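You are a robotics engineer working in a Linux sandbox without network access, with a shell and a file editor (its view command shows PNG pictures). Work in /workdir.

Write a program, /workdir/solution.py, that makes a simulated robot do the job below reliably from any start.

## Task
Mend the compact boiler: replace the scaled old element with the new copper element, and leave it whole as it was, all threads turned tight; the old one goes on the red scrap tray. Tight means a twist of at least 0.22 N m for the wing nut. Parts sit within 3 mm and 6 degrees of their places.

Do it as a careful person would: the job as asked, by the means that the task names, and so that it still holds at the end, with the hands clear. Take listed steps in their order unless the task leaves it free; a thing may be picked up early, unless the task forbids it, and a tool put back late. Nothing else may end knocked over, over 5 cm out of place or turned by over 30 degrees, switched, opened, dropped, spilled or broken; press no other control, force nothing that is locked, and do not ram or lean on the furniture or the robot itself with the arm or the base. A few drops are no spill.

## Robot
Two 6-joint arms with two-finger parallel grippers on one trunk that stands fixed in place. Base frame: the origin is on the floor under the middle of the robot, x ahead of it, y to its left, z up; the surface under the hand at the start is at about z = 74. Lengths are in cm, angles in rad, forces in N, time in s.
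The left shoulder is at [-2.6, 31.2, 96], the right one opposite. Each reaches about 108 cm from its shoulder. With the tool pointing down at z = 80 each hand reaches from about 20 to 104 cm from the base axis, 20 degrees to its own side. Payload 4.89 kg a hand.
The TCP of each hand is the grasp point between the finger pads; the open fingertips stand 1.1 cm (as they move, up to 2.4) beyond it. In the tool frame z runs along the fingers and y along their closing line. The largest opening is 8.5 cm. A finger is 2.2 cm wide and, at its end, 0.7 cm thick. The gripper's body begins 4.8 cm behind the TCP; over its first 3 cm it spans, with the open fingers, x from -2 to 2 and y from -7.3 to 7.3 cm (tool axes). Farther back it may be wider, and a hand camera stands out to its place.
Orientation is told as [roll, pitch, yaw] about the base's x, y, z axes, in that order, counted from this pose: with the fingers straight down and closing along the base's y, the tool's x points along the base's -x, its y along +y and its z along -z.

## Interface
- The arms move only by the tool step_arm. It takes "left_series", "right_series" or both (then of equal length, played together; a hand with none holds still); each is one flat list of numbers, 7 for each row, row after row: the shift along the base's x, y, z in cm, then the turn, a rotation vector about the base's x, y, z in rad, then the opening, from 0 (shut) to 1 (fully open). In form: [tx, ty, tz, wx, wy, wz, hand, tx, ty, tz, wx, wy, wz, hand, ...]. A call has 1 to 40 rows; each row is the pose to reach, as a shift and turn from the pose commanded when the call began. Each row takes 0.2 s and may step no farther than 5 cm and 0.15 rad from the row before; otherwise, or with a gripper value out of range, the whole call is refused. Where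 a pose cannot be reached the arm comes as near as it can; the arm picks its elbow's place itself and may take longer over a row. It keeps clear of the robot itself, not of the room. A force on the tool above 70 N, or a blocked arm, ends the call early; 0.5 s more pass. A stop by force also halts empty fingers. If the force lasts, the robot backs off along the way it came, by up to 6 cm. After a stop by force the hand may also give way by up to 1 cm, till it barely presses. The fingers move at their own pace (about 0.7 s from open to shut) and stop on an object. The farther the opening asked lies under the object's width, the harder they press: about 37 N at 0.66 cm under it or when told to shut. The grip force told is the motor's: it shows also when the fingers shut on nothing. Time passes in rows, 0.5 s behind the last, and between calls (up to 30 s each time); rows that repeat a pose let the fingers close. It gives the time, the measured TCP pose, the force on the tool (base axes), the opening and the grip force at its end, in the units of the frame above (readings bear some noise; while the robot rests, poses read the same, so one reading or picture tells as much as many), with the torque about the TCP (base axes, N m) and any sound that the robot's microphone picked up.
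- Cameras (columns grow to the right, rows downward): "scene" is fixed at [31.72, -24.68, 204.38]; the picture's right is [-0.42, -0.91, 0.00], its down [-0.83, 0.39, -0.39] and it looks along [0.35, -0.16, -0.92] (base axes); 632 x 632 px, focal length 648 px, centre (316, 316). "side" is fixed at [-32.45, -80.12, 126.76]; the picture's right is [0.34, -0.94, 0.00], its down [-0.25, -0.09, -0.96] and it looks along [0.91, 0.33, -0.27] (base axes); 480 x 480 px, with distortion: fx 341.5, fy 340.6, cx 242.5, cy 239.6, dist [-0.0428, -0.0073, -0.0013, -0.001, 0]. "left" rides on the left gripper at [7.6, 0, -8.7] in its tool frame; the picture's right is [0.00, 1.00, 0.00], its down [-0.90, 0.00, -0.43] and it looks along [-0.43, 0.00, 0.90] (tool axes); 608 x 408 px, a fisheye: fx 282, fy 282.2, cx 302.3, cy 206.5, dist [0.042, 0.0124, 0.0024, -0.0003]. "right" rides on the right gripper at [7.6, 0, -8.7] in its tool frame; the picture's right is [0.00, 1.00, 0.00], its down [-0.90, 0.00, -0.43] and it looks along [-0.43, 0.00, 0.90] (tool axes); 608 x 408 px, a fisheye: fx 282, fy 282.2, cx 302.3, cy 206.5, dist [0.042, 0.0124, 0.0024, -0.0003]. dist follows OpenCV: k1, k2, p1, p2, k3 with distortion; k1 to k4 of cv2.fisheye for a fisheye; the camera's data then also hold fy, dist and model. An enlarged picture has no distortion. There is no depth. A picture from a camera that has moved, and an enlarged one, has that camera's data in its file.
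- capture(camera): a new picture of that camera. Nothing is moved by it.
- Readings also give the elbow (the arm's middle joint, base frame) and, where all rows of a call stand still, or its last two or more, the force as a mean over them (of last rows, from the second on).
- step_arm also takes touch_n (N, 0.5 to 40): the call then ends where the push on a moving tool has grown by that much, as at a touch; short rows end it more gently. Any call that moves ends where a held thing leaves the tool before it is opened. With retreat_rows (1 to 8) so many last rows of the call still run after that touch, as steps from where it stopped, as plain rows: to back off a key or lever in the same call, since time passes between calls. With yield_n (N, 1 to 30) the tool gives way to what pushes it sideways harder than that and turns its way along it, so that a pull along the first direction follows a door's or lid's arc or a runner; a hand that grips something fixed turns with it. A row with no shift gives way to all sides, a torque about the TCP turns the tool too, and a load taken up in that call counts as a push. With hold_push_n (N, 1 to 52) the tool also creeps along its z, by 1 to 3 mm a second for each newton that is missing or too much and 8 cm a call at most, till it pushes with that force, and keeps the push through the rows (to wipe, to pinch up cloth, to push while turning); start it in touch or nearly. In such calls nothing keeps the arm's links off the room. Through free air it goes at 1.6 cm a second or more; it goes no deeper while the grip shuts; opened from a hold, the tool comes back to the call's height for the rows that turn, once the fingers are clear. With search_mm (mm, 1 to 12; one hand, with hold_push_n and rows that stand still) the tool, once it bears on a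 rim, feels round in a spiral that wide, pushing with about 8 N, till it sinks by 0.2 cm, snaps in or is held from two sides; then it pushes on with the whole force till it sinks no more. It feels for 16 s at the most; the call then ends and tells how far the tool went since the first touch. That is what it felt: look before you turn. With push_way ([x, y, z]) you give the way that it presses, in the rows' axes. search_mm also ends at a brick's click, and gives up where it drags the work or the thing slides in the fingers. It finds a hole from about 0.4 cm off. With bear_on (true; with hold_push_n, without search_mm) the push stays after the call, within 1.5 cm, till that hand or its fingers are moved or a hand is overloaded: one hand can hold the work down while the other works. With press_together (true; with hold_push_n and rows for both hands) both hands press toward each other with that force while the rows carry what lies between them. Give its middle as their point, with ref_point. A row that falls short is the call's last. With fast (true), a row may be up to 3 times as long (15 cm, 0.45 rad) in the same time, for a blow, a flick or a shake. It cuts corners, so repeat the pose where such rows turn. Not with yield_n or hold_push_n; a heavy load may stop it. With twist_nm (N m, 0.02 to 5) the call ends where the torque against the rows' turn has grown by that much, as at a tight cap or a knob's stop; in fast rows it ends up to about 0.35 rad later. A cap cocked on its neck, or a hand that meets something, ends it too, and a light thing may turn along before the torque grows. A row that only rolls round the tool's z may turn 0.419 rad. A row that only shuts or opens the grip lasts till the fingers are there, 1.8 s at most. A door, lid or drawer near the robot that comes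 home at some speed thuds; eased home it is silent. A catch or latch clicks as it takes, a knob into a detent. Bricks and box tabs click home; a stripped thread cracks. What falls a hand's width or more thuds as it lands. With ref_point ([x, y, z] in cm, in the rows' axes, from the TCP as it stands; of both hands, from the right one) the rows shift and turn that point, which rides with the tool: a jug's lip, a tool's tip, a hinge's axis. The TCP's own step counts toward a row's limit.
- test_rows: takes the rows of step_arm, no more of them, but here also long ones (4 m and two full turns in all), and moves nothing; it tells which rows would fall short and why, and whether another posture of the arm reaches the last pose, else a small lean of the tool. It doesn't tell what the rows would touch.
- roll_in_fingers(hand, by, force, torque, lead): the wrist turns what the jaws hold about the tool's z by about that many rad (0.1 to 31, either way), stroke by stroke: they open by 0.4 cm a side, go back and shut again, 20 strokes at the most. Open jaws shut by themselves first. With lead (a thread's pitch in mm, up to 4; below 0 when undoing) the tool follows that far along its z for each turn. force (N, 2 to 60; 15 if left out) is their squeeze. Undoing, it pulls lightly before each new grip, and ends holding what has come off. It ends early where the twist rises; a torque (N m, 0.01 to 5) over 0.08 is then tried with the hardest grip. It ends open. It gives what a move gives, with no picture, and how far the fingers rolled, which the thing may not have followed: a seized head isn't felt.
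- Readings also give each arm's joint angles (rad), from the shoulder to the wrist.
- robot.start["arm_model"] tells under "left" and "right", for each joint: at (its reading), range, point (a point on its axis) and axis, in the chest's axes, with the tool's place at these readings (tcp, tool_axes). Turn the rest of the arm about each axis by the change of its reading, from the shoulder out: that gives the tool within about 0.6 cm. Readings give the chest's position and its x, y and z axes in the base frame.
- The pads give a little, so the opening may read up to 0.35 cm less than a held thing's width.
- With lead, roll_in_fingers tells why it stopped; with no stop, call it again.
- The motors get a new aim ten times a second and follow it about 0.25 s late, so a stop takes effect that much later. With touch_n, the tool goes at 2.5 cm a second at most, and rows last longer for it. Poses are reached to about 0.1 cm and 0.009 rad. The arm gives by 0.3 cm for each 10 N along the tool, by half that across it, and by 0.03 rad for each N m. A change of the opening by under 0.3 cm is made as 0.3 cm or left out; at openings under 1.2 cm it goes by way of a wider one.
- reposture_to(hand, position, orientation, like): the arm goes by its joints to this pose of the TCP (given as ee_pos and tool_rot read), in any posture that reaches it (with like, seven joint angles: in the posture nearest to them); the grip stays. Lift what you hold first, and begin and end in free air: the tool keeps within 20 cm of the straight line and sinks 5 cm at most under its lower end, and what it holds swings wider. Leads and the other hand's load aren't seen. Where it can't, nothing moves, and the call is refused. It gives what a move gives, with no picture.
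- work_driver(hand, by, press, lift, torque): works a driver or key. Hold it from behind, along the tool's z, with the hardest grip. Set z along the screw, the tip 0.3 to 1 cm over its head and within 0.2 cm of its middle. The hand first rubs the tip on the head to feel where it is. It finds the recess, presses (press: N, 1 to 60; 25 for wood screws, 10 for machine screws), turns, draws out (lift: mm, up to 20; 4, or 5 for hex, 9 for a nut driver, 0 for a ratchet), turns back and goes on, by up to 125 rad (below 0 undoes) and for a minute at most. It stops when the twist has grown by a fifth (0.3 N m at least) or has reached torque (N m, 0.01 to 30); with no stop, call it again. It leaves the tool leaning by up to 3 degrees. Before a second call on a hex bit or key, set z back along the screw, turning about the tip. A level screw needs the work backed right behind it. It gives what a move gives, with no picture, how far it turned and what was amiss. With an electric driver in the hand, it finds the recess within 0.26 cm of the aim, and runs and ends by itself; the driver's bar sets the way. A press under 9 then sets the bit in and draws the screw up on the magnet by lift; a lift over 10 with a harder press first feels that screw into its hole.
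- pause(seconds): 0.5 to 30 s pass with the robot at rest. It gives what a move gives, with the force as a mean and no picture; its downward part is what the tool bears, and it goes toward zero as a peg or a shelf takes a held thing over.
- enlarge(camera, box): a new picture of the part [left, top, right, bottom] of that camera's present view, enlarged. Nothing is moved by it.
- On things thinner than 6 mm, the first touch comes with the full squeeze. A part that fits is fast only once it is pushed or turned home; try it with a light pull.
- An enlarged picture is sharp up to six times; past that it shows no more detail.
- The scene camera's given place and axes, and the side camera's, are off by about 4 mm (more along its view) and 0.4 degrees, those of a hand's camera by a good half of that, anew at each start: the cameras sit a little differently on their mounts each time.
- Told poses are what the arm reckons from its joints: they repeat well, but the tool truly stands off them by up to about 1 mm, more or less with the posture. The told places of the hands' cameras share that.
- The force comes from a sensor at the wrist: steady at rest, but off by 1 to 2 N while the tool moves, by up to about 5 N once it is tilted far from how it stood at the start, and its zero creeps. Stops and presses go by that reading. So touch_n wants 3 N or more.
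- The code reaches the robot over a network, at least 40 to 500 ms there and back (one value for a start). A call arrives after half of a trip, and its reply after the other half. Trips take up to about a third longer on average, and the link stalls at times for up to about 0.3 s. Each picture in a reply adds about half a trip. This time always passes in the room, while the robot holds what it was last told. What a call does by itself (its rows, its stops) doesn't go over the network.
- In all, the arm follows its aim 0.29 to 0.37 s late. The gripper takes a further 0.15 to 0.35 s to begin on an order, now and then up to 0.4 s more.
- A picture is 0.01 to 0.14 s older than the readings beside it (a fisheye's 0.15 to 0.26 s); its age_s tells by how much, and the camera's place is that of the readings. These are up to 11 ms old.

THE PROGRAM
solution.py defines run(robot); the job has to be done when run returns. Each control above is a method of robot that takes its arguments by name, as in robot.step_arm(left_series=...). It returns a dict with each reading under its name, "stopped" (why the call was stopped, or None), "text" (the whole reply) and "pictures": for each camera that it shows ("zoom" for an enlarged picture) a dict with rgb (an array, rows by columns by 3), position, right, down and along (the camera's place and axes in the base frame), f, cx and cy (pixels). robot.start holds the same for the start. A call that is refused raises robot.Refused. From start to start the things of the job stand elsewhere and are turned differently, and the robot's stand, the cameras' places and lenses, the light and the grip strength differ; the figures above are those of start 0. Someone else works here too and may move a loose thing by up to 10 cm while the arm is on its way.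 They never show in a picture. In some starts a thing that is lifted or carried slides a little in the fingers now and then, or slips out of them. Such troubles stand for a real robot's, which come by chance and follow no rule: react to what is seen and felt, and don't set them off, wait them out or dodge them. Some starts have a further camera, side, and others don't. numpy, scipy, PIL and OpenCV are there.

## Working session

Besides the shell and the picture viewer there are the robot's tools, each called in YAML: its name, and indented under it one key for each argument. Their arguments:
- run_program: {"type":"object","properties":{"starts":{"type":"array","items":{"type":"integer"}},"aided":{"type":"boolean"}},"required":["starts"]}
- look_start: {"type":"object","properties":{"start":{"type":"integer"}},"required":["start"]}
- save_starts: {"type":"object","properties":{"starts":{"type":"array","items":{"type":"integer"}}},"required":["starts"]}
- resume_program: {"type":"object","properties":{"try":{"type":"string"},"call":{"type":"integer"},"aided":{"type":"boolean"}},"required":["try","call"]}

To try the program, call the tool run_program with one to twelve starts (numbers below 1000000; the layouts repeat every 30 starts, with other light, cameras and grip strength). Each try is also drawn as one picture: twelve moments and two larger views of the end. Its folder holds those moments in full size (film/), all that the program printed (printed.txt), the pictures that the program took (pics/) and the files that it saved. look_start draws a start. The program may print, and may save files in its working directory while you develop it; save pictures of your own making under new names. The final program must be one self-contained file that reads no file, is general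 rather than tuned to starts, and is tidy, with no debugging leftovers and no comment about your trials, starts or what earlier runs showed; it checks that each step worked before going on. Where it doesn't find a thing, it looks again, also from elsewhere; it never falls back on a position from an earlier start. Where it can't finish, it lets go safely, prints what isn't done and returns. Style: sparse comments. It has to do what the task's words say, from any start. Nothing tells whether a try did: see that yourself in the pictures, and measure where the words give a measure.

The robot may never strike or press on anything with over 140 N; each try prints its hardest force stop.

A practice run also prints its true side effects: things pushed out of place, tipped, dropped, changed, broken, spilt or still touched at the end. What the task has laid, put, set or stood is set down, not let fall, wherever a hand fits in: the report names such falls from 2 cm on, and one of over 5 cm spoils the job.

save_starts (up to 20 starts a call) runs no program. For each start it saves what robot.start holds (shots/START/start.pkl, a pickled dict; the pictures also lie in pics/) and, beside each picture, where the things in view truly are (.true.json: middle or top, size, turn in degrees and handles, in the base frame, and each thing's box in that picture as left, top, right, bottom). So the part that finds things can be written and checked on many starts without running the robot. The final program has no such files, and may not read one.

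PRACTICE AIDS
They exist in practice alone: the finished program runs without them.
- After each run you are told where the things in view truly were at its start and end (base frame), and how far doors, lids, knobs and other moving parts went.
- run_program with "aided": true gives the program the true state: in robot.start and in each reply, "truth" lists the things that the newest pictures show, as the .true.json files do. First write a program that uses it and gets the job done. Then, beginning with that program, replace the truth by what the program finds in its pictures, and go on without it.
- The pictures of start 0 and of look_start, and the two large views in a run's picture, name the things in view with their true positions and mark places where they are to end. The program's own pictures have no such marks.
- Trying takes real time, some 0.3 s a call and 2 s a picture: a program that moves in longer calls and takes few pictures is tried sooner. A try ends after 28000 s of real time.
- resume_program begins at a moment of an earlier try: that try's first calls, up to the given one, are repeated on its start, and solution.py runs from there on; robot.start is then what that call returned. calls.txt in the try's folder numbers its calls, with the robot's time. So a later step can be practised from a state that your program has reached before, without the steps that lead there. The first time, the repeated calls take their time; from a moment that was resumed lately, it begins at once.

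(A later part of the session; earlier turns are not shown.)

```bash
cd /workdir; cat dev/mock.py; cat dev/lib.py
```

```text
"""Kinematic dry run of the whole job on the known layouts: no pictures, no contact."""
import sys,json,time; sys.path.insert(0,'/workdir/dev')
import lib; from lib import *
from scipy.spatial.transform import Rotation as Rot
def truths(n):
    seen={}
    for f in glob.glob(f'/workdir/shots/{n}/pics/*.true.json'):
        d=json.load(open(f))
        for t in (d if isinstance(d,list) else d.get('things',d.get('truth',[]))): seen[t['name']]=t
    return seen
class Robot:
    class Refused(Exception): pass
    def __init__(s,n):
        s.start=pickle.load(open(f'/workdir/shots/{n}/start.pkl','rb')); s.t=0; s.job=None
        s.T={k:pose(s.start[k+'_ee_pos'],Rot.from_euler('xyz',s.start[k+'_tool_rot']).as_matrix()@DOWN) for k in('left','right')}
        s.w={'left':8.5,'right':8.5}; s.tq=0
    def step_arm(s,left_series=None,right_series=None,**kw):
        k='left' if left_series else 'right'; rows=np.array(left_series or right_series).reshape(-1,7); assert len(rows)<=40
        arm=s.job.arms[k=='right']; last=T0=s.T[k]; stopped=None
        for r in rows:
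            T=pose(T0[:3,3]+r[:3],rot(r[3:6])@T0[:3,:3]); d,a=gap(T,last)
            w=rotvec(T[:3,:3]@last[:3,:3].T)
            assert d<=5 and (a<=0.15 or (a<=0.419 and np.linalg.norm(np.cross(w,T[:3,2]))<0.03)),(d,a)
            p=arm.posture(T); assert p.slack>0.05 and abs(p.spin)<3.03,(p.slack,p.spin)
            assert abs(p.spin-arm.posture(last).spin)<1
            s.t+=0.2; last=T
            if 'touch_n' in kw and arm.part and getattr(s,'floor',None) is not None and (T@arm.held)[2,3]<s.floor+0.02: stopped='touch'; last=shifted(T,Z*(s.floor-(T@arm.held)[2,3])); break
        s.t+=0.8; s.T[k]=last; fz=0
        if getattr(s,'pulls',0)>0 and len(rows)>4 and r[6]==0: s.pulls-=1; fz=-6
        if 'twist_nm' in kw:
            s.turns-=1
            if s.turns==0: stopped='twist'; s.tq=0.15
        elif s.tq: s.tq+=0.09
        s.w[k]=r[6]*8.5 if r[6]>0 else s.gw
        return {k+'_ee_pos':last[:3,3].copy(),k+'_tool_rot':Rot.from_matrix(last[:3,:3]@DOWN).as_euler('xyz'),k+'_ft_force':[0,0,fz],k+'_ft_torque':[0,0,s.tq],k+'_opening':s.w[k],'text':'click','stopped':stopped}
class Dry(Job):
    def calibrate(s):
        for turn in -1.3,0,1.3: s.face(apply(s.boiler.T,(-1,0,92)),30 if s.cover.fixed else 23,turn)
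        s.arm.calibrated=True
    def check(s,t,reach=0): t.seen=True; return True
    def check_grip(s): return True
    def locate(s,t):
        s.face(t.middle(),31); t.T=s.newT; s.face(t.middle(),26); t.seen=True
    def pick(s,part,grip):
        s.robot.gw=grip.width; s.robot.floor=None; s.p0=s.arm.posture(part.T@grip.pose); s.l0=np.linalg.norm(attitude(part.T@grip.pose)[1]); super().pick(part,grip)
    def lower(s,place):
        s.robot.floor=(place.base.T@place.pose)[2,3]; r=super().lower(place); s.robot.floor=None
        a=s.arm; p=a.posture(a.pose); L=inv(s.board.T)@place.base.T@place.pose
        print(f"   {a.part.name:15s} {a.side:5s} pick lean {s.l0:.2f} spin {s.p0.spin:5.2f} slack {s.p0.slack:4.1f} | put ({L[0,3]:.1f},{L[1,3]:.1f}) lean {np.linalg.norm(attitude(a.pose)[1]):.2f} spin {p.spin:5.2f} slack {p.slack:4.1f} w {a.grip.width}") if VERB else None
        return r
    def unscrew(s,nut):
        s.robot.gw=1.47; s.robot.floor=None; s.robot.pulls=4; super().unscrew(nut); s.p0=s.arm.posture(s.arm.pose); s.l0=np.linalg.norm(attitude(s.arm.pose)[1])
    def screw(s,nut,place): s.robot.turns=3; super().screw(nut,place); s.robot.tq=0
def dry(n,newT=None):
    tr=truths(n); R=Robot(n); j=Dry(R); R.job=j
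    B=flat(*tr['service cover']['centre'][:2],0,math.radians(tr['service cover']['yaw']+90))
    e=tr['new copper element']
    if newT is not None: j.newT=B@newT
    elif e['tilt']>40: j.newT=B@flat(9.5,-27.5,75.2,-0.0)@j.new.stances[1]@flat(0,0,3)@flat(0,0,0); j.newT[2,3]=75.2+j.new.stances[1][2,3]
    else: j.newT=flat(*e['centre'][:2],84.4,math.radians(e['yaw']+90))
    R.capture=lambda camera:{'pictures':R.start['pictures']}
    lib.search=lambda *a:[B]; lib.fit=lambda s,T,*a,**k:(T,0.7)
    t0=time.time(); print('layout',n,'new at',(inv(B)@j.newT)[:3,3])
    for name,step in j.steps():
        try: step()
        except Trouble as e: print('   FAIL',name,e); return False
    print(f'   ok sim {R.t:.0f}s cpu {time.time()-t0:.1f}s'); return True
VERB=True
if __name__=='__main__':
    for n in map(int,sys.argv[1:]): dry(n)
import glob,os,pickle
import numpy as np
np.set_printoptions(precision=3, suppress=True, linewidth=170)
for _f in sorted(glob.glob('/workdir/src/[a-z]_*.py')):
    exec(compile(open(_f).read(),_f,'exec'),globals())
class FakeArm:
    def __init__(s): s.mount=np.zeros(6); s.width=8.5; s.pose=np.eye(4)
def load(run,arm=None,widths={}):
    out=[]
    for i,s in enumerate(pickle.load(open(f'/workdir/runs/{run}/shots.pkl','rb'))):
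        if arm: arm.pose=pose(s['p'],s['R']); arm.width=widths.get(i,8.5)
        v=View(s['pic'],arm); v.tag=s['tag']; v.truth=s.get('truth'); v.tool=pose(s['p'],s['R']); out.append(v)
    return out
def overlay(view,items,others=(),up=1.0,gamma=0.6):
    im=(255*(view.rgb/255.)**gamma).astype(np.uint8)
    im=cv2.resize(im,None,fx=up,fy=up,interpolation=cv2.INTER_CUBIC)
    for k,(shape,T) in enumerate(items):
        idx=view.visible(shape,T,[o for j,o in enumerate(items) if j!=k]+list(others))
        if not len(idx): continue
        px,n=view.normals(apply(T,shape.points[idx]),shape.ways[idx]@T[:3,:3].T)
        tr=view.match(px,n,max(1,0.035*view.scale(apply(T,shape.middle))))[1]
        for p,nn,t in zip(px,n,tr):
            p=(p+.5)*up-.5; d=np.array([nn[1],-nn[0]])*2
            cv2.line(im,tuple(((p-d)*16).astype(int).tolist()),tuple(((p+d)*16).astype(int).tolist()),(0,255,0) if t>0.4 else (255,0,255),1,cv2.LINE_AA,4)
    return im
def show(ims,cols,path='/tmp/a.png'):
    h=max(i.shape[0] for i in ims); w=max(i.shape[1] for i in ims)
    W=np.zeros((h*((len(ims)+cols-1)//cols),w*cols,3),np.uint8)
    for j,im in enumerate(ims): W[j//cols*h:j//cols*h+im.shape[0],j%cols*w:j%cols*w+im.shape[1]]=im
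    cv2.imwrite(path,W[...,::-1])
```

```bash
cd /workdir; cut -c1-260 runs/012_start2/log.txt | head -220
```

```text
[   1    2.8]    l n=10  p=[ 31.98  27.98 122.01] r=[-0.  0. -0.] f=[ 0.2  0.1 -0.8] tz=0.0 w=8.52 g=0.0 
[   2    5.8]    r n=11  p=[ 32.02 -27.98 122.  ] r=[ 0.  0. -0.] f=[ 1.  -0.5  0.4] tz=-0.03 w=8.52 g=0.0 
[   4   13.4]    r n=27  p=[ -6.98   1.61 110.13] r=[ 0.09 -0.03 -0.8 ] f=[0.4 0.1 0.9] tz=0.0 w=8.52 g=0.2 
[   6   17.8]    r n=16  p=[ -4.98  -3.65 110.5 ] r=[0.   0.   0.51] f=[0.3 0.1 0.2] tz=-0.01 w=8.52 g=0.1 
[   8   22.1]    r n=16  p=[  0.11  -6.02 110.19] r=[-0.1  -0.03  1.81] f=[0.3 0.1 0.9] tz=0.0 w=8.52 g=0.2 
[   9   22.1] calibrate boiler: seen 0.38 at [ 0.14 -0.88 -0.  ] yaw -0.2 moved [-0.2  -0.08  0.  ] ERR [-1.12  0.17  0.3 ] yaw -0.8 tilt 0.0/0 [ 0.16 -0.15 -0.19 -0.72  0.45 -0.22]
[   9   22.1] >> locate new element
[   9   22.1] >> scan new element   
[  10   28.1]    r n=22  p=[ -3.37 -28.49  98.15] r=[0.   0.   0.21] f=[ 0.4 -0.4  0.3] tz=0.0 w=8.52 g=0.0 
[  11   28.1] finds [(np.float64(0.52), array([ 15.26, -25.93,  80.25]), 1.34), (np.float64(0.34), array([ 15.03, -25.76,  80.54]), 1.29), (np.float64(0.31), array([ 13.46, -26.52,  80.89]), 1.15), (np.float64(0.29), array([ 14.11, -23.51,  80.82]), 1.27)]
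[  12   36.2]    r n=11  p=[  8.81 -28.    94.47] r=[0.   0.   0.14] f=[ 0.5 -0.2  0.6] tz=-0.02 w=8.52 g=0.1 
[  13   36.2] check new element: seen 0.51 at [ 15.86 -25.65  79.49] yaw 101.8 moved [ 0.66  0.14 -0.76] ERR [ 0.25 -0.16 -0.38] yaw 0.1 tilt 77.6/80 
[  13   36.2] >> pick cover 
[  14   40.9]    r n=17  p=[ -0.08   0.08 102.57] r=[-0.02 -0.03  1.33] f=[ 0.1 -0.1  0.3] tz=-0.02 w=5.04 g=0.1 
[  15   40.9] check cover: seen 0.62 at [ 0.08  0.05 89.39] yaw 0.1 moved [ 0.09  0.03 -0.01] ERR [ 0.24 -0.17 -0.04] yaw -0.7 tilt 0.2/0 
[  16   42.5]    r n=2  p=[  0.13   0.03 100.69] r=[-0.    0.    1.33] f=[ 0.4 -0.1  0.5] tz=0.0 w=5.04 g=0.1 
[  17   43.5]    r n=1  p=[ -0.01   0.01 100.69] r=[-0.01 -0.01  1.33] f=[ 0.2 -0.3  0.1] tz=-0.04 w=5.04 g=0.1 
[  18   44.8]    r n=1  p=[  0.02   0.05 100.75] r=[-0.01  0.    1.33] f=[ 0.3 -0.5  0.6] tz=-0.01 w=5.04 g=0.0 
[  19   45.8]    r n=1  p=[  0.02   0.03 100.67] r=[ 0.   -0.01  1.33] f=[0.4 0.1 0.7] tz=-0.02 w=5.04 g=0.0 
[  20   47.8]    r n=6 {'touch_n': 6} p=[ 0.11  0.05 98.48] r=[ 0.   -0.01  1.33] f=[ 0.3 -0.6  0.4] tz=-0.01 w=5.04 g=0.0 
[  21   48.8]    r n=1  p=[ 0.03  0.05 98.56] r=[-0.    0.    1.33] f=[ 0.  -0.1  0.5] tz=-0.03 w=5.04 g=0.0 
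[  22   49.8]    r n=1  p=[ 0.01  0.04 98.51] r=[-0.01  0.    1.33] f=[ 0.8 -0.7  0. ] tz=-0.01 w=5.04 g=0.0 
[  23   50.8]    r n=1  p=[ 0.02  0.02 98.5 ] r=[-0.   -0.01  1.33] f=[ 0.1  0.2 -0.2] tz=0.0 w=5.04 g=0.0 
[  24   52.4]    r n=1  p=[-0.07  0.01 98.51] r=[ 0.   -0.01  1.33] f=[-2.5  0.3  0.3] tz=0.0 w=2.59 g=41.0 
[  25   55.0]    r n=9  p=[  0.08   0.06 101.47] r=[-0.01 -0.01  1.33] f=[ 0.  -0.4 -1.7] tz=-0.02 w=2.59 g=40.7 heard: pop
[  26   57.0]    r n=6  p=[  0.04   0.05 106.08] r=[-0.06 -0.06  1.33] f=[ 0.2  0.  -1.5] tz=-0.02 w=2.59 g=40.5 
[  26   57.0] >> put ('board', array([-14., -50.,  74.]))
[  26   57.0] >> lower ('board', array([-14., -50.,  74.]))
[  27   63.7]    r n=29  p=[-13.99 -50.06  85.6 ] r=[-0.   -0.    1.33] f=[ 0.2 -0.4 -1. ] tz=-0.01 w=2.59 g=40.4 
[  28   63.7] check_grip cover: seen 0.49 at [-13.8  -50.03  76.42] yaw 0.4 moved [ 0.18 -0.03 -0.06] ERR [ 0.14  0.04 -0.01] yaw -0.4 tilt 0.8/0 
[  29   65.7]    r n=4 {'touch_n': 5} p=[-14.08 -50.05  84.24] r=[ 0.01 -0.01  1.32] f=[ 0.4 -0.2 -1. ] tz=0.0 w=2.59 g=41.0 
[  30   67.8]    r n=9 {'touch_n': 3.5} p=[-14.11 -50.08  83.17] r=[ 0.01 -0.01  1.32] f=[0.4 0.2 0.1] tz=0.02 w=2.59 g=41.2 stopped in row 7 (right hand): the force on the tool changed by as much as was asked
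[  30   67.8] << lower True height -0.01 ERR [ 0.18 -0.01 -0.04] yaw 0.0 tilt 0.1/0
[  31   69.4]    r n=1  p=[-14.12 -50.09  83.17] r=[ 0.01 -0.01  1.32] f=[ 0.2 -0.1  0.1] tz=0.0 w=5.04 g=0.1 
[  32   71.4]    r n=6  p=[-14.07 -50.12  87.24] r=[ 0.01 -0.01  1.32] f=[ 0.5 -0.2  0. ] tz=0.0 w=5.04 g=0.0 
[  33   71.4] check cover: seen 0.66 at [-13.98 -49.96  73.95] yaw -0.4 moved [ 0.02  0.02 -0.05] ERR [ 0.2  -0.01 -0.07] yaw -0.1 tilt 0.0/0 
[  34   78.3]    r n=28  p=[ -3.03   1.34 103.98] r=[ 0.01 -0.01 -0.8 ] f=[0.6 0.  0.3] tz=-0.03 w=8.52 g=0.1 
[  36   82.7]    r n=16  p=[ -2.78  -1.58 104.16] r=[0.  0.  0.5] f=[0.5 0.1 0.5] tz=-0.02 w=8.52 g=0.1 
[  38   87.0]    r n=16  p=[  0.03  -2.17 104.13] r=[ 0.   -0.    1.79] f=[ 0.2  0.  -0.1] tz=-0.03 w=8.52 g=0.1 
[  39   87.0] calibrate boiler: seen 0.73 at [-0.01  0.03 -0.03] yaw -0.1 moved [-0.04  0.07 -0.  ] ERR [-1.13  0.2   0.27] yaw -0.9 tilt 0.0/0 [ 0.39  0.12 -0.24 -0.1  -0.12 -0.06]
[  39   87.0] >> pick thermostat 
[  40   93.0]    r n=21  p=[-0.74 -0.15 99.37] r=[-0.01 -0.15  0.02] f=[ 0.4 -0.4  0.9] tz=-0.01 w=5.64 g=0.1 
[  41   93.0] check thermostat: seen 0.69 at [-0.04  0.06 93.33] yaw -0.4 moved [-0.02  0.04  0.1 ] ERR [ 0.16 -0.13  0.16] yaw -1.2 tilt 0.3/0 
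[  42   94.6]    r n=2  p=[-0.56 -0.07 97.76] r=[ 0.   -0.16  0.02] f=[-0.1  0.2  0.7] tz=-0.01 w=5.64 g=0.1 
[  43   96.7]    r n=6 {'touch_n': 6} p=[-0.25 -0.08 95.62] r=[ 0.01 -0.16  0.01] f=[0.2 0.2 0.9] tz=-0.02 w=5.64 g=0.0 
[  44   97.7]    r n=1  p=[-0.26  0.06 95.54] r=[ 0.   -0.16  0.01] f=[ 0.3 -0.2  1. ] tz=0.0 w=5.64 g=0.1 
[  45   98.7]    r n=1  p=[-0.26  0.04 95.55] r=[ 0.   -0.16  0.01] f=[ 0.6 -0.1  1.1] tz=0.0 w=5.64 g=0.0 
[  46   99.7]    r n=1  p=[-0.23 -0.08 95.6 ] r=[ 0.   -0.15  0.02] f=[0.3 0.4 0.7] tz=-0.01 w=5.64 g=0.0 
[  47  101.9]    r n=1  p=[-0.24 -0.04 95.62] r=[ 0.   -0.15  0.02] f=[0.  0.1 0.6] tz=-0.02 w=3.96 g=40.6 
[  48  104.5]    r n=9  p=[-0.16  0.01 98.66] r=[ 0.   -0.15  0.02] f=[ 0.3  0.3 -0.2] tz=-0.03 w=3.96 g=40.1 heard: pop
[  49  107.0]    r n=8  p=[ -0.23  -0.02 105.22] r=[ 0.   -0.15  0.02] f=[ 0.4  0.7 -0.3] tz=-0.02 w=3.96 g=40.0 
[  49  107.0] >> put ('tube', array([0., 0., 0.]))
[  49  107.0] >> lower ('tube', array([0., 0., 0.]))
[  50  111.8]    r n=20  p=[-10.32 -33.17  95.49] r=[-0.   -0.15  0.02] f=[0.1 0.1 0.1] tz=-0.01 w=3.96 g=40.0 
[  51  111.8] check_grip thermostat: seen 0.74 at [-10.11 -33.12  93.19] yaw -2.2 moved [ 0.02 -0.   -0.05] ERR [ 0.11 -0.07  0.12] yaw -2.9 tilt 0.7/0 
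[  52  111.8] check tube: seen 0.90 at [-10.17 -32.95  83.6 ] yaw 1.3 moved [0.07 0.14 0.  ]  
[  53  113.9]    r n=2  p=[-10.38 -33.01  95.47] r=[ 0.   -0.13  0.08] f=[ 0.2  0.3 -0.2] tz=0.0 w=3.96 g=40.3 
[  54  113.9] check_grip thermostat: seen 0.73 at [-10.22 -32.95  93.19] yaw 0.0 moved [-0.    0.01  0.02] ERR [ 0.08 -0.06  0.12] yaw -3.7 tilt 0.5/1 
[  55  113.9] check tube: seen 0.89 at [-10.17 -32.94  83.61] yaw 0.3 moved [0.01 0.01 0.  ]  
[  56  116.4]    r n=4 {'touch_n': 5} p=[-10.34 -33.01  94.2 ] r=[ 0.   -0.14  0.09] f=[0.3 0.3 0.5] tz=-0.01 w=3.96 g=40.1 
[  57  117.4]    r n=1  p=[-10.34 -33.01  94.18] r=[ 0.01 -0.14  0.08] f=[0.1 0.  0.3] tz=0.01 w=3.96 g=40.1 
[  58  118.4]    r n=1  p=[-10.33 -33.01  94.17] r=[ 0.   -0.14  0.09] f=[0.4 0.  0.3] tz=0.01 w=3.96 g=40.3 
[  59  119.4]    r n=1  p=[-10.33 -33.01  94.25] r=[ 0.   -0.13  0.08] f=[0.1 0.3 0. ] tz=-0.01 w=3.96 g=40.0 
[  60  124.0]    r n=20 {'touch_n': 3.5} p=[-10.27 -33.02  86.03] r=[ 0.   -0.13  0.08] f=[0.5 0.2 1.4] tz=-0.01 w=3.96 g=40.5 stopped in row 19 (right hand): the force on the tool changed by as much as was asked
[  60  124.0] << lower True height 0.14 ERR [0.07 0.01 0.18] yaw -3.8 tilt 0.6/1
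[  61  125.4]    r n=1  p=[-10.28 -33.02  86.03] r=[ 0.   -0.13  0.08] f=[0.2 0.1 1.4] tz=-0.01 w=5.59 g=0.0 
[  62  127.2]    r n=5  p=[-10.83 -33.15  90.  ] r=[ 0.   -0.13  0.08] f=[0.4 0.1 0.3] tz=-0.03 w=5.59 g=0.0 
[  63  127.2] check thermostat: seen 0.81 at [-10.1  -32.95  83.71] yaw 1.6 moved [0.02 0.   0.1 ] ERR [ 0.04 -0.    0.14] yaw -2.1 tilt 0.4/0 
[  63  127.2] >> pick thermostat 
[  64  129.8]    r n=6  p=[-10.87 -33.24  89.96] r=[ 0.01 -0.16  0.05] f=[0.2 0.4 0.3] tz=-0.02 w=5.59 g=0.1 
[  65  129.8] check thermostat: seen 0.84 at [-10.15 -32.98  83.73] yaw 3.0 moved [-0.05 -0.02  0.02] ERR [-0.01 -0.02  0.16] yaw -0.7 tilt 0.5/0 
[  66  131.4]    r n=2  p=[-10.69 -33.13  88.08] r=[-0.   -0.16  0.07] f=[0.1 0.5 1. ] tz=-0.02 w=5.59 g=0.1 
[  67  132.4]    r n=1  p=[-10.61 -33.13  88.18] r=[ 0.   -0.16  0.08] f=[0.1 0.5 0.7] tz=-0.03 w=5.59 g=0.2 
[  68  133.4]    r n=1  p=[-10.72 -33.14  88.18] r=[ 0.   -0.16  0.08] f=[-0.3  0.   0.6] tz=-0.02 w=5.59 g=0.0 
[  69  134.5]    r n=1  p=[-10.7  -33.12  88.14] r=[-0.01 -0.16  0.07] f=[0.3 0.2 0.3] tz=-0.01 w=5.59 g=0.0 
[  70  136.5]    r n=6 {'touch_n': 6} p=[-10.41 -33.06  85.92] r=[-0.01 -0.16  0.07] f=[0.1 0.1 0.8] tz=-0.01 w=5.59 g=0.1 
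[  71  137.5]    r n=1  p=[-10.31 -33.06  86.06] r=[ 0.   -0.16  0.07] f=[0.2 0.3 0.3] tz=-0.02 w=5.59 g=0.0 
[  72  138.5]    r n=1  p=[-10.31 -33.06  85.93] r=[ 0.   -0.16  0.07] f=[0.2 0.2 0.1] tz=0.0 w=5.59 g=0.0 
[  73  139.5]    r n=1  p=[-10.31 -33.06  85.93] r=[ 0.   -0.16  0.08] f=[ 0.4 -0.1  0.5] tz=-0.01 w=5.59 g=0.0 
[  74  141.8]    r n=1  p=[-10.33 -33.07  85.94] r=[ 0.   -0.16  0.08] f=[0.  0.2 0.9] tz=-0.02 w=3.96 g=41.3 
[  75  144.4]    r n=9  p=[-10.36 -33.07  88.99] r=[ 0.   -0.16  0.08] f=[0.1 0.1 0.1] tz=-0.03 w=3.96 g=41.2 
[  76  146.8]    r n=8  p=[-10.36 -33.07  95.6 ] r=[ 0.   -0.16  0.08] f=[ 0.5  0.2 -0.5] tz=-0.04 w=3.96 g=41.1 
[  76  146.8] >> put ('old element', array([0.  , 0.  , 3.05]))
[  76  146.8] >> lower ('old element', array([0.  , 0.  , 3.05]))
[  77  151.7]    r n=20  p=[ -0.19  -0.02 105.06] r=[-0.   -0.15  0.28] f=[ 0.  -0.3  0. ] tz=0.0 w=3.96 g=41.0 
[  78  151.7] check_grip thermostat: seen 0.68 at [  0.04   0.07 102.82] yaw 15.5 moved [ 0.07 -0.02  0.02] ERR [ 0.13 -0.06  0.16] yaw -0.3 tilt 0.3/1 
[  79  151.7] check old element: seen 0.44 at [-0.23 -0.01 90.47] yaw -0.8 moved [-0.22  0.01  0.29] ERR [-0.1  -0.16  0.27] yaw -1.6 tilt 0.7/0 
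[  80  154.2]    r n=4 {'touch_n': 5} p=[ -0.39  -0.08 104.07] r=[ 0.01 -0.14  0.26] f=[0.1 0.3 0.1] tz=0.0 w=3.96 g=40.6 
[  81  155.2]    r n=1  p=[ -0.37  -0.09 104.05] r=[ 0.   -0.14  0.27] f=[0.2 0.2 0.3] tz=-0.01 w=3.96 g=40.4 
[  82  156.3]    r n=1  p=[ -0.36  -0.1  104.02] r=[ 0.01 -0.13  0.26] f=[0.  0.2 0. ] tz=0.02 w=3.96 g=40.6 
[  83  157.3]    r n=1  p=[ -0.47  -0.1  104.11] r=[ 0.01 -0.14  0.26] f=[ 0.   0.  -0.1] tz=-0.03 w=3.96 g=40.9 
[  84  158.8]    r n=20 {'touch_n': 3.5} p=[ -0.44  -0.08 103.36] r=[ 0.01 -0.14  0.26] f=[ 0.7 -0.3  0.4] tz=-0.03 w=3.96 g=40.9 stopped in row 4 (right hand): the force on the tool changed by as much as was asked
[  85  168.5]    r n=3 {'hold_push_n': 8, 'search_mm': 3, 'push_way': [0, 0, -1]} p=[-0.16 -0.04 95.67] r=[ 0.01 -0.13  0.26] f=[-1.1 -0.7  1.6] tz=-0.02 w=3.96 g=40.8 the right tool went since the first touch: [0.29, -0.03, 0.02] | stopped in row 3 (right han
[  85  168.5] << lower True height -0.09 ERR [ 0.17 -0.18  0.06] yaw -0.3 tilt 0.9/1
[  85  168.5] >> press ('old element', array([0.  , 0.  , 3.05]))
[  86  169.9]    r n=3  p=[-0.17 -0.03 95.65] r=[ 0.01 -0.14  0.27] f=[-1.8 -1.4  7.4] tz=0.0 w=3.96 g=40.5 
[  87  171.3]    r n=3  p=[-0.16 -0.03 95.63] r=[ 0.01 -0.14  0.27] f=[-2.8 -1.7 13.8] tz=-0.01 w=3.96 g=40.5 
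[  88  172.8]    r n=3  p=[-0.22 -0.03 95.54] r=[ 0.01 -0.14  0.27] f=[-7.8 -4.8 19.3] tz=-0.03 w=3.96 g=41.8 heard: snap
[  89  174.2]    r n=3  p=[-0.21 -0.03 95.53] r=[ 0.01 -0.14  0.27] f=[-8.3 -4.5 25.9] tz=-0.03 w=3.96 g=41.1 
[  90  175.6]    r n=3  p=[-0.21 -0.03 95.53] r=[ 0.   -0.14  0.26] f=[-8.7 -5.1 32. ] tz=-0.04 w=3.96 g=41.1 
[  91  177.0]    r n=3  p=[-0.21 -0.02 95.52] r=[ 0.   -0.15  0.26] f=[-9.7 -5.3 38.5] tz=-0.09 w=3.96 g=41.0 
[  92  178.4]    r n=3  p=[-0.18 -0.03 95.39] r=[ 0.   -0.15  0.26] f=[-9.7 -5.4 43. ] tz=-0.09 w=3.96 g=40.6 
[  93  179.8]    r n=3  p=[-0.1   0.03 95.08] r=[ 0.   -0.15  0.26] f=[-4.9 -3.2 44. ] tz=-0.06 w=3.91 g=40.7 
[  94  181.2]    r n=3  p=[-0.07  0.04 94.73] r=[ 0.   -0.15  0.26] f=[-6.2 -3.2 45. ] tz=-0.05 w=3.91 g=41.1 
[  95  182.6]    r n=3  p=[-0.02  0.07 94.33] r=[ 0.   -0.16  0.26] f=[-3.5 -3.5 44.9] tz=-0.04 w=3.91 g=41.1 
[  96  184.6]    r n=6  p=[-0.01  0.07 94.33] r=[ 0.   -0.15  0.26] f=[ 0.4 -1.2  5.4] tz=-0.04 w=3.91 g=40.8 
[  96  184.6] << press True height -1.42 ERR [ 0.32 -0.1  -1.07] yaw -2.4 tilt 0.0/0
[  97  186.5]    r n=1  p=[-0.    0.06 94.33] r=[ 0.   -0.15  0.26] f=[0.5 0.1 1.1] tz=0.0 w=5.64 g=0.0 
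[  98  188.3]    r n=5  p=[-0.57 -0.23 98.06] r=[ 0.01 -0.13  0.26] f=[0.2 0.3 0.8] tz=-0.03 w=5.64 g=0.1 
[  99  188.3] check thermostat: seen 0.72 at [-0.12  0.   93.44] yaw 16.9 moved [-0.37 -0.07 -0.08] ERR [-0.04 -0.17  0.27] yaw 0.1 tilt 0.0/0 
[  99  188.3] >> pick cover 
[ 100  194.8]    r n=26  p=[-13.96 -50.03  87.04] r=[-0.01 -0.    1.33] f=[0.7 0.3 0.3] tz=-0.02 w=5.04 g=0.1 
[ 101  194.8] check cover: seen 0.64 at [-14.15 -50.07  74.03] yaw -0.4 moved [-0.19 -0.06  0.08] ERR [ 0.   -0.09  0.  ] yaw -0.2 tilt 0.4/0 
[ 102  196.4]    r n=2  p=[-14.18 -50.1   85.35] r=[0.   0.   1.32] f=[0.4 0.5 0.7] tz=-0.05 w=5.04 g=0.0 
[ 103  197.4]    r n=1  p=[-14.18 -50.1   85.36] r=[ 0.   -0.01  1.33] f=[0.5 0.5 0.9] tz=-0.05 w=5.04 g=0.0 
[ 104  198.4]    r n=1  p=[-14.19 -50.19  85.29] r=[-0.01 -0.01  1.32] f=[0.4 0.2 0.3] tz=0.0 w=5.04 g=0.0 
[ 105  199.5]    r n=1  p=[-14.19 -50.08  85.39] r=[ 0.   -0.01  1.33] f=[0.6 0.2 0.2] tz=-0.01 w=5.04 g=0.1 
[ 106  201.5]    r n=6 {'touch_n': 6} p=[-14.17 -50.1   83.16] r=[ 0.   -0.01  1.33] f=[0.5 0.2 0.7] tz=-0.04 w=5.04 g=0.0 
[ 107  202.5]    r n=1  p=[-14.16 -50.09  83.17] r=[0.   0.   1.32] f=[0.4 0.2 0.7] tz=-0.01 w=5.04 g=0.0 
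[ 108  203.5]    r n=1  p=[-14.17 -50.18  83.18] r=[-0.01 -0.01  1.33] f=[ 0.4 -0.1  0.5] tz=-0.06 w=5.04 g=0.1 
[ 109  204.6]    r n=1  p=[-14.13 -50.08  83.1 ] r=[-0.01  0.    1.32] f=[0.2 0.  0.9] tz=-0.04 w=5.04 g=0.1 
[ 110  206.8]    r n=1  p=[-14.13 -50.08  83.1 ] r=[-0.   -0.    1.32] f=[ 0.2 -0.4  0.2] tz=-0.01 w=2.59 g=40.4 
[ 111  209.4]    r n=9  p=[-14.11 -50.07  86.11] r=[-0.   -0.    1.32] f=[ 0.4 -0.1 -1.4] tz=-0.06 w=2.59 g=40.7 
[ 111  209.4] >> put ('boiler', array([ 0. ,  0. , 89.4]))
[ 111  209.4] >> lower ('boiler', array([ 0. ,  0. , 89.4]))
[ 112  216.1]    r n=29  p=[ -0.05   0.04 106.17] r=[-0.06 -0.05  1.33] f=[ 0.   0.7 -1.3] tz=-0.06 w=2.59 g=40.8 
[ 113  216.1] check_grip cover: seen 0.57 at [ 0.51  0.49 97.12] yaw 0.1 moved [ 0.02 -0.05  0.05] ERR [ 0.06 -0.23 -0.02] yaw -0.7 tilt 5.2/4 
[ 114  216.1] check boiler: seen 0.77 at [-0.    0.03 -0.02] yaw -0.2 moved [ 0.01 -0.    0.  ] ERR [-1.06  0.1   0.28] yaw -1.0 tilt 0.0/0 
[ 115  217.9]    r n=1  p=[  0.06   0.13 105.98] r=[-0.07 -0.06  1.33] f=[ 0.1 -0.3 -1.1] tz=-0.02 w=2.59 g=40.9 
[ 116  218.9]    r n=1  p=[  0.16   0.17 106.08] r=[-0.07 -0.06  1.32] f=[ 0.  -0.1 -1. ] tz=-0.03 w=2.59 g=40.4 
[ 117  219.9]    r n=1  p=[  0.07   0.1  106.  ] r=[-0.06 -0.05  1.32] f=[ 0.1  0.1 -1.1] tz=-0.03 w=2.59 g=40.2 
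[ 118  220.9]    r n=1  p=[  0.1    0.08 106.1 ] r=[-0.07 -0.06  1.33] f=[-0.1 -0.2 -0.7] tz=-0.03 w=2.59 g=40.8 
[ 119  224.6]    r n=14 {'touch_n': 5} p=[ 0.11  0.19 99.77] r=[-0.   -0.    1.33] f=[ 0.2 -0.3 -1. ] tz=-0.04 w=2.59 g=40.2 
[ 120  225.6]    r n=1  p=[ 0.04  0.09 99.77] r=[0.   0.01 1.32] f=[ 0.4  0.  -0.7] tz=-0.03 w=2.59 g=40.2 
[ 121  226.6]    r n=1  p=[ 0.16  0.14 99.78] r=[ 0.   -0.01  1.33] f=[ 0.3  0.3 -0.7] tz=-0.06 w=2.59 g=41.0 
[ 122  227.6]    r n=1  p=[ 0.05  0.16 99.69] r=[0.01 0.01 1.32] f=[ 0.2 -0.1 -1.5] tz=-0.04 w=2.59 g=40.6 
[ 123  229.7]    r n=10 {'touch_n': 3.5} p=[ 0.06  0.13 98.63] r=[0.   0.01 1.32] f=[-0.6 -0.3  0.6] tz=-0.06 w=2.59 g=40.7 stopped in row 7 (right hand): the force on the tool changed by as much as was asked
[ 123  229.7] << lower True height 0.18 ERR [ 0.02 -0.17 -0.07] yaw -0.2 tilt 0.2/1
[ 123  229.7] >> press ('boiler', array([ 0. ,  0. , 89.4]))
[ 124  231.4]    r n=3  p=[ 0.06  0.13 98.62] r=[0.   0.01 1.32] f=[-1.9 -1.   5.8] tz=-0.06 w=2.59 g=41.0 
[ 125  232.8]    r n=3  p=[ 0.04  0.11 98.58] r=[0.   0.   1.32] f=[-4.3 -2.7 11.1] tz=-0.07 w=2.59 g=40.9 
[ 126  234.3]    r n=3  p=[ 0.    0.08 98.57] r=[-0.    0.    1.32] f=[-2.8 -2.2 18.1] tz=-0.06 w=2.59 g=40.3 
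[ 127  235.7]    r n=3  p=[-0.01  0.09 98.55] r=[-0.    0.    1.32] f=[-1.7 -3.  25.2] tz=-0.05 w=2.59 g=40.8 
[ 128  237.2]    r n=3  p=[-0.03  0.05 98.46] r=[-0.    0.    1.32] f=[-5.5 -3.2 30.1] tz=-0.01 w=2.59 g=40.6 heard: snap
[ 129  238.6]    r n=3  p=[-0.03  0.05 98.46] r=[-0.    0.    1.32] f=[-3.6 -2.7 37.2] tz=-0.02 w=2.59 g=40.5 
[ 130  240.0]    r n=3  p=[-0.03  0.05 98.45] r=[-0.    0.    1.32] f=[-2.9 -2.7 44. ] tz=-0.01 w=2.59 g=41.1 
[ 131  241.5]    r n=3  p=[-0.05  0.07 98.3 ] r=[-0.    0.    1.32] f=[-1.5 -1.4 47.1] tz=0.08 w=2.59 g=40.4 
[ 132  243.7]    r n=7  p=[-0.02  0.09 98.3 ] r=[0.   0.01 1.32] f=[-5.3 -5.   4.7] tz=0.1 w=2.59 g=41.2 
[ 132  243.7] << press True height -0.15 ERR [ 0.03 -0.2  -0.2 ] yaw -0.1 tilt 0.2/0
[ 133  246.2]    r n=1  p=[-0.02  0.09 98.29] r=[0.01 0.01 1.32] f=[ 0.5 -0.2  0.5] tz=-0.03 w=5.04 g=0.1 
[ 134  248.0]    r n=5  p=[  0.03   0.17 101.98] r=[-0.02 -0.01  1.32] f=[ 0.7  0.  -0.1] tz=-0.02 w=5.04 g=0.1 
[ 135  248.0] check cover: seen 0.58 at [-0.03  0.04 89.43] yaw -0.6 moved [-0.    0.05  0.05] ERR [ 0.03 -0.17 -0.  ] yaw -0.3 tilt 0.4/0 
[ 136  255.5]    r n=31  p=[-43.02 -38.22 122.01] r=[-0. -0. -0.] f=[0.4 0.5 0.3] tz=-0.02 w=8.52 g=0.1 
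[ 136  255.5] PRINT The boiler is mended.
```

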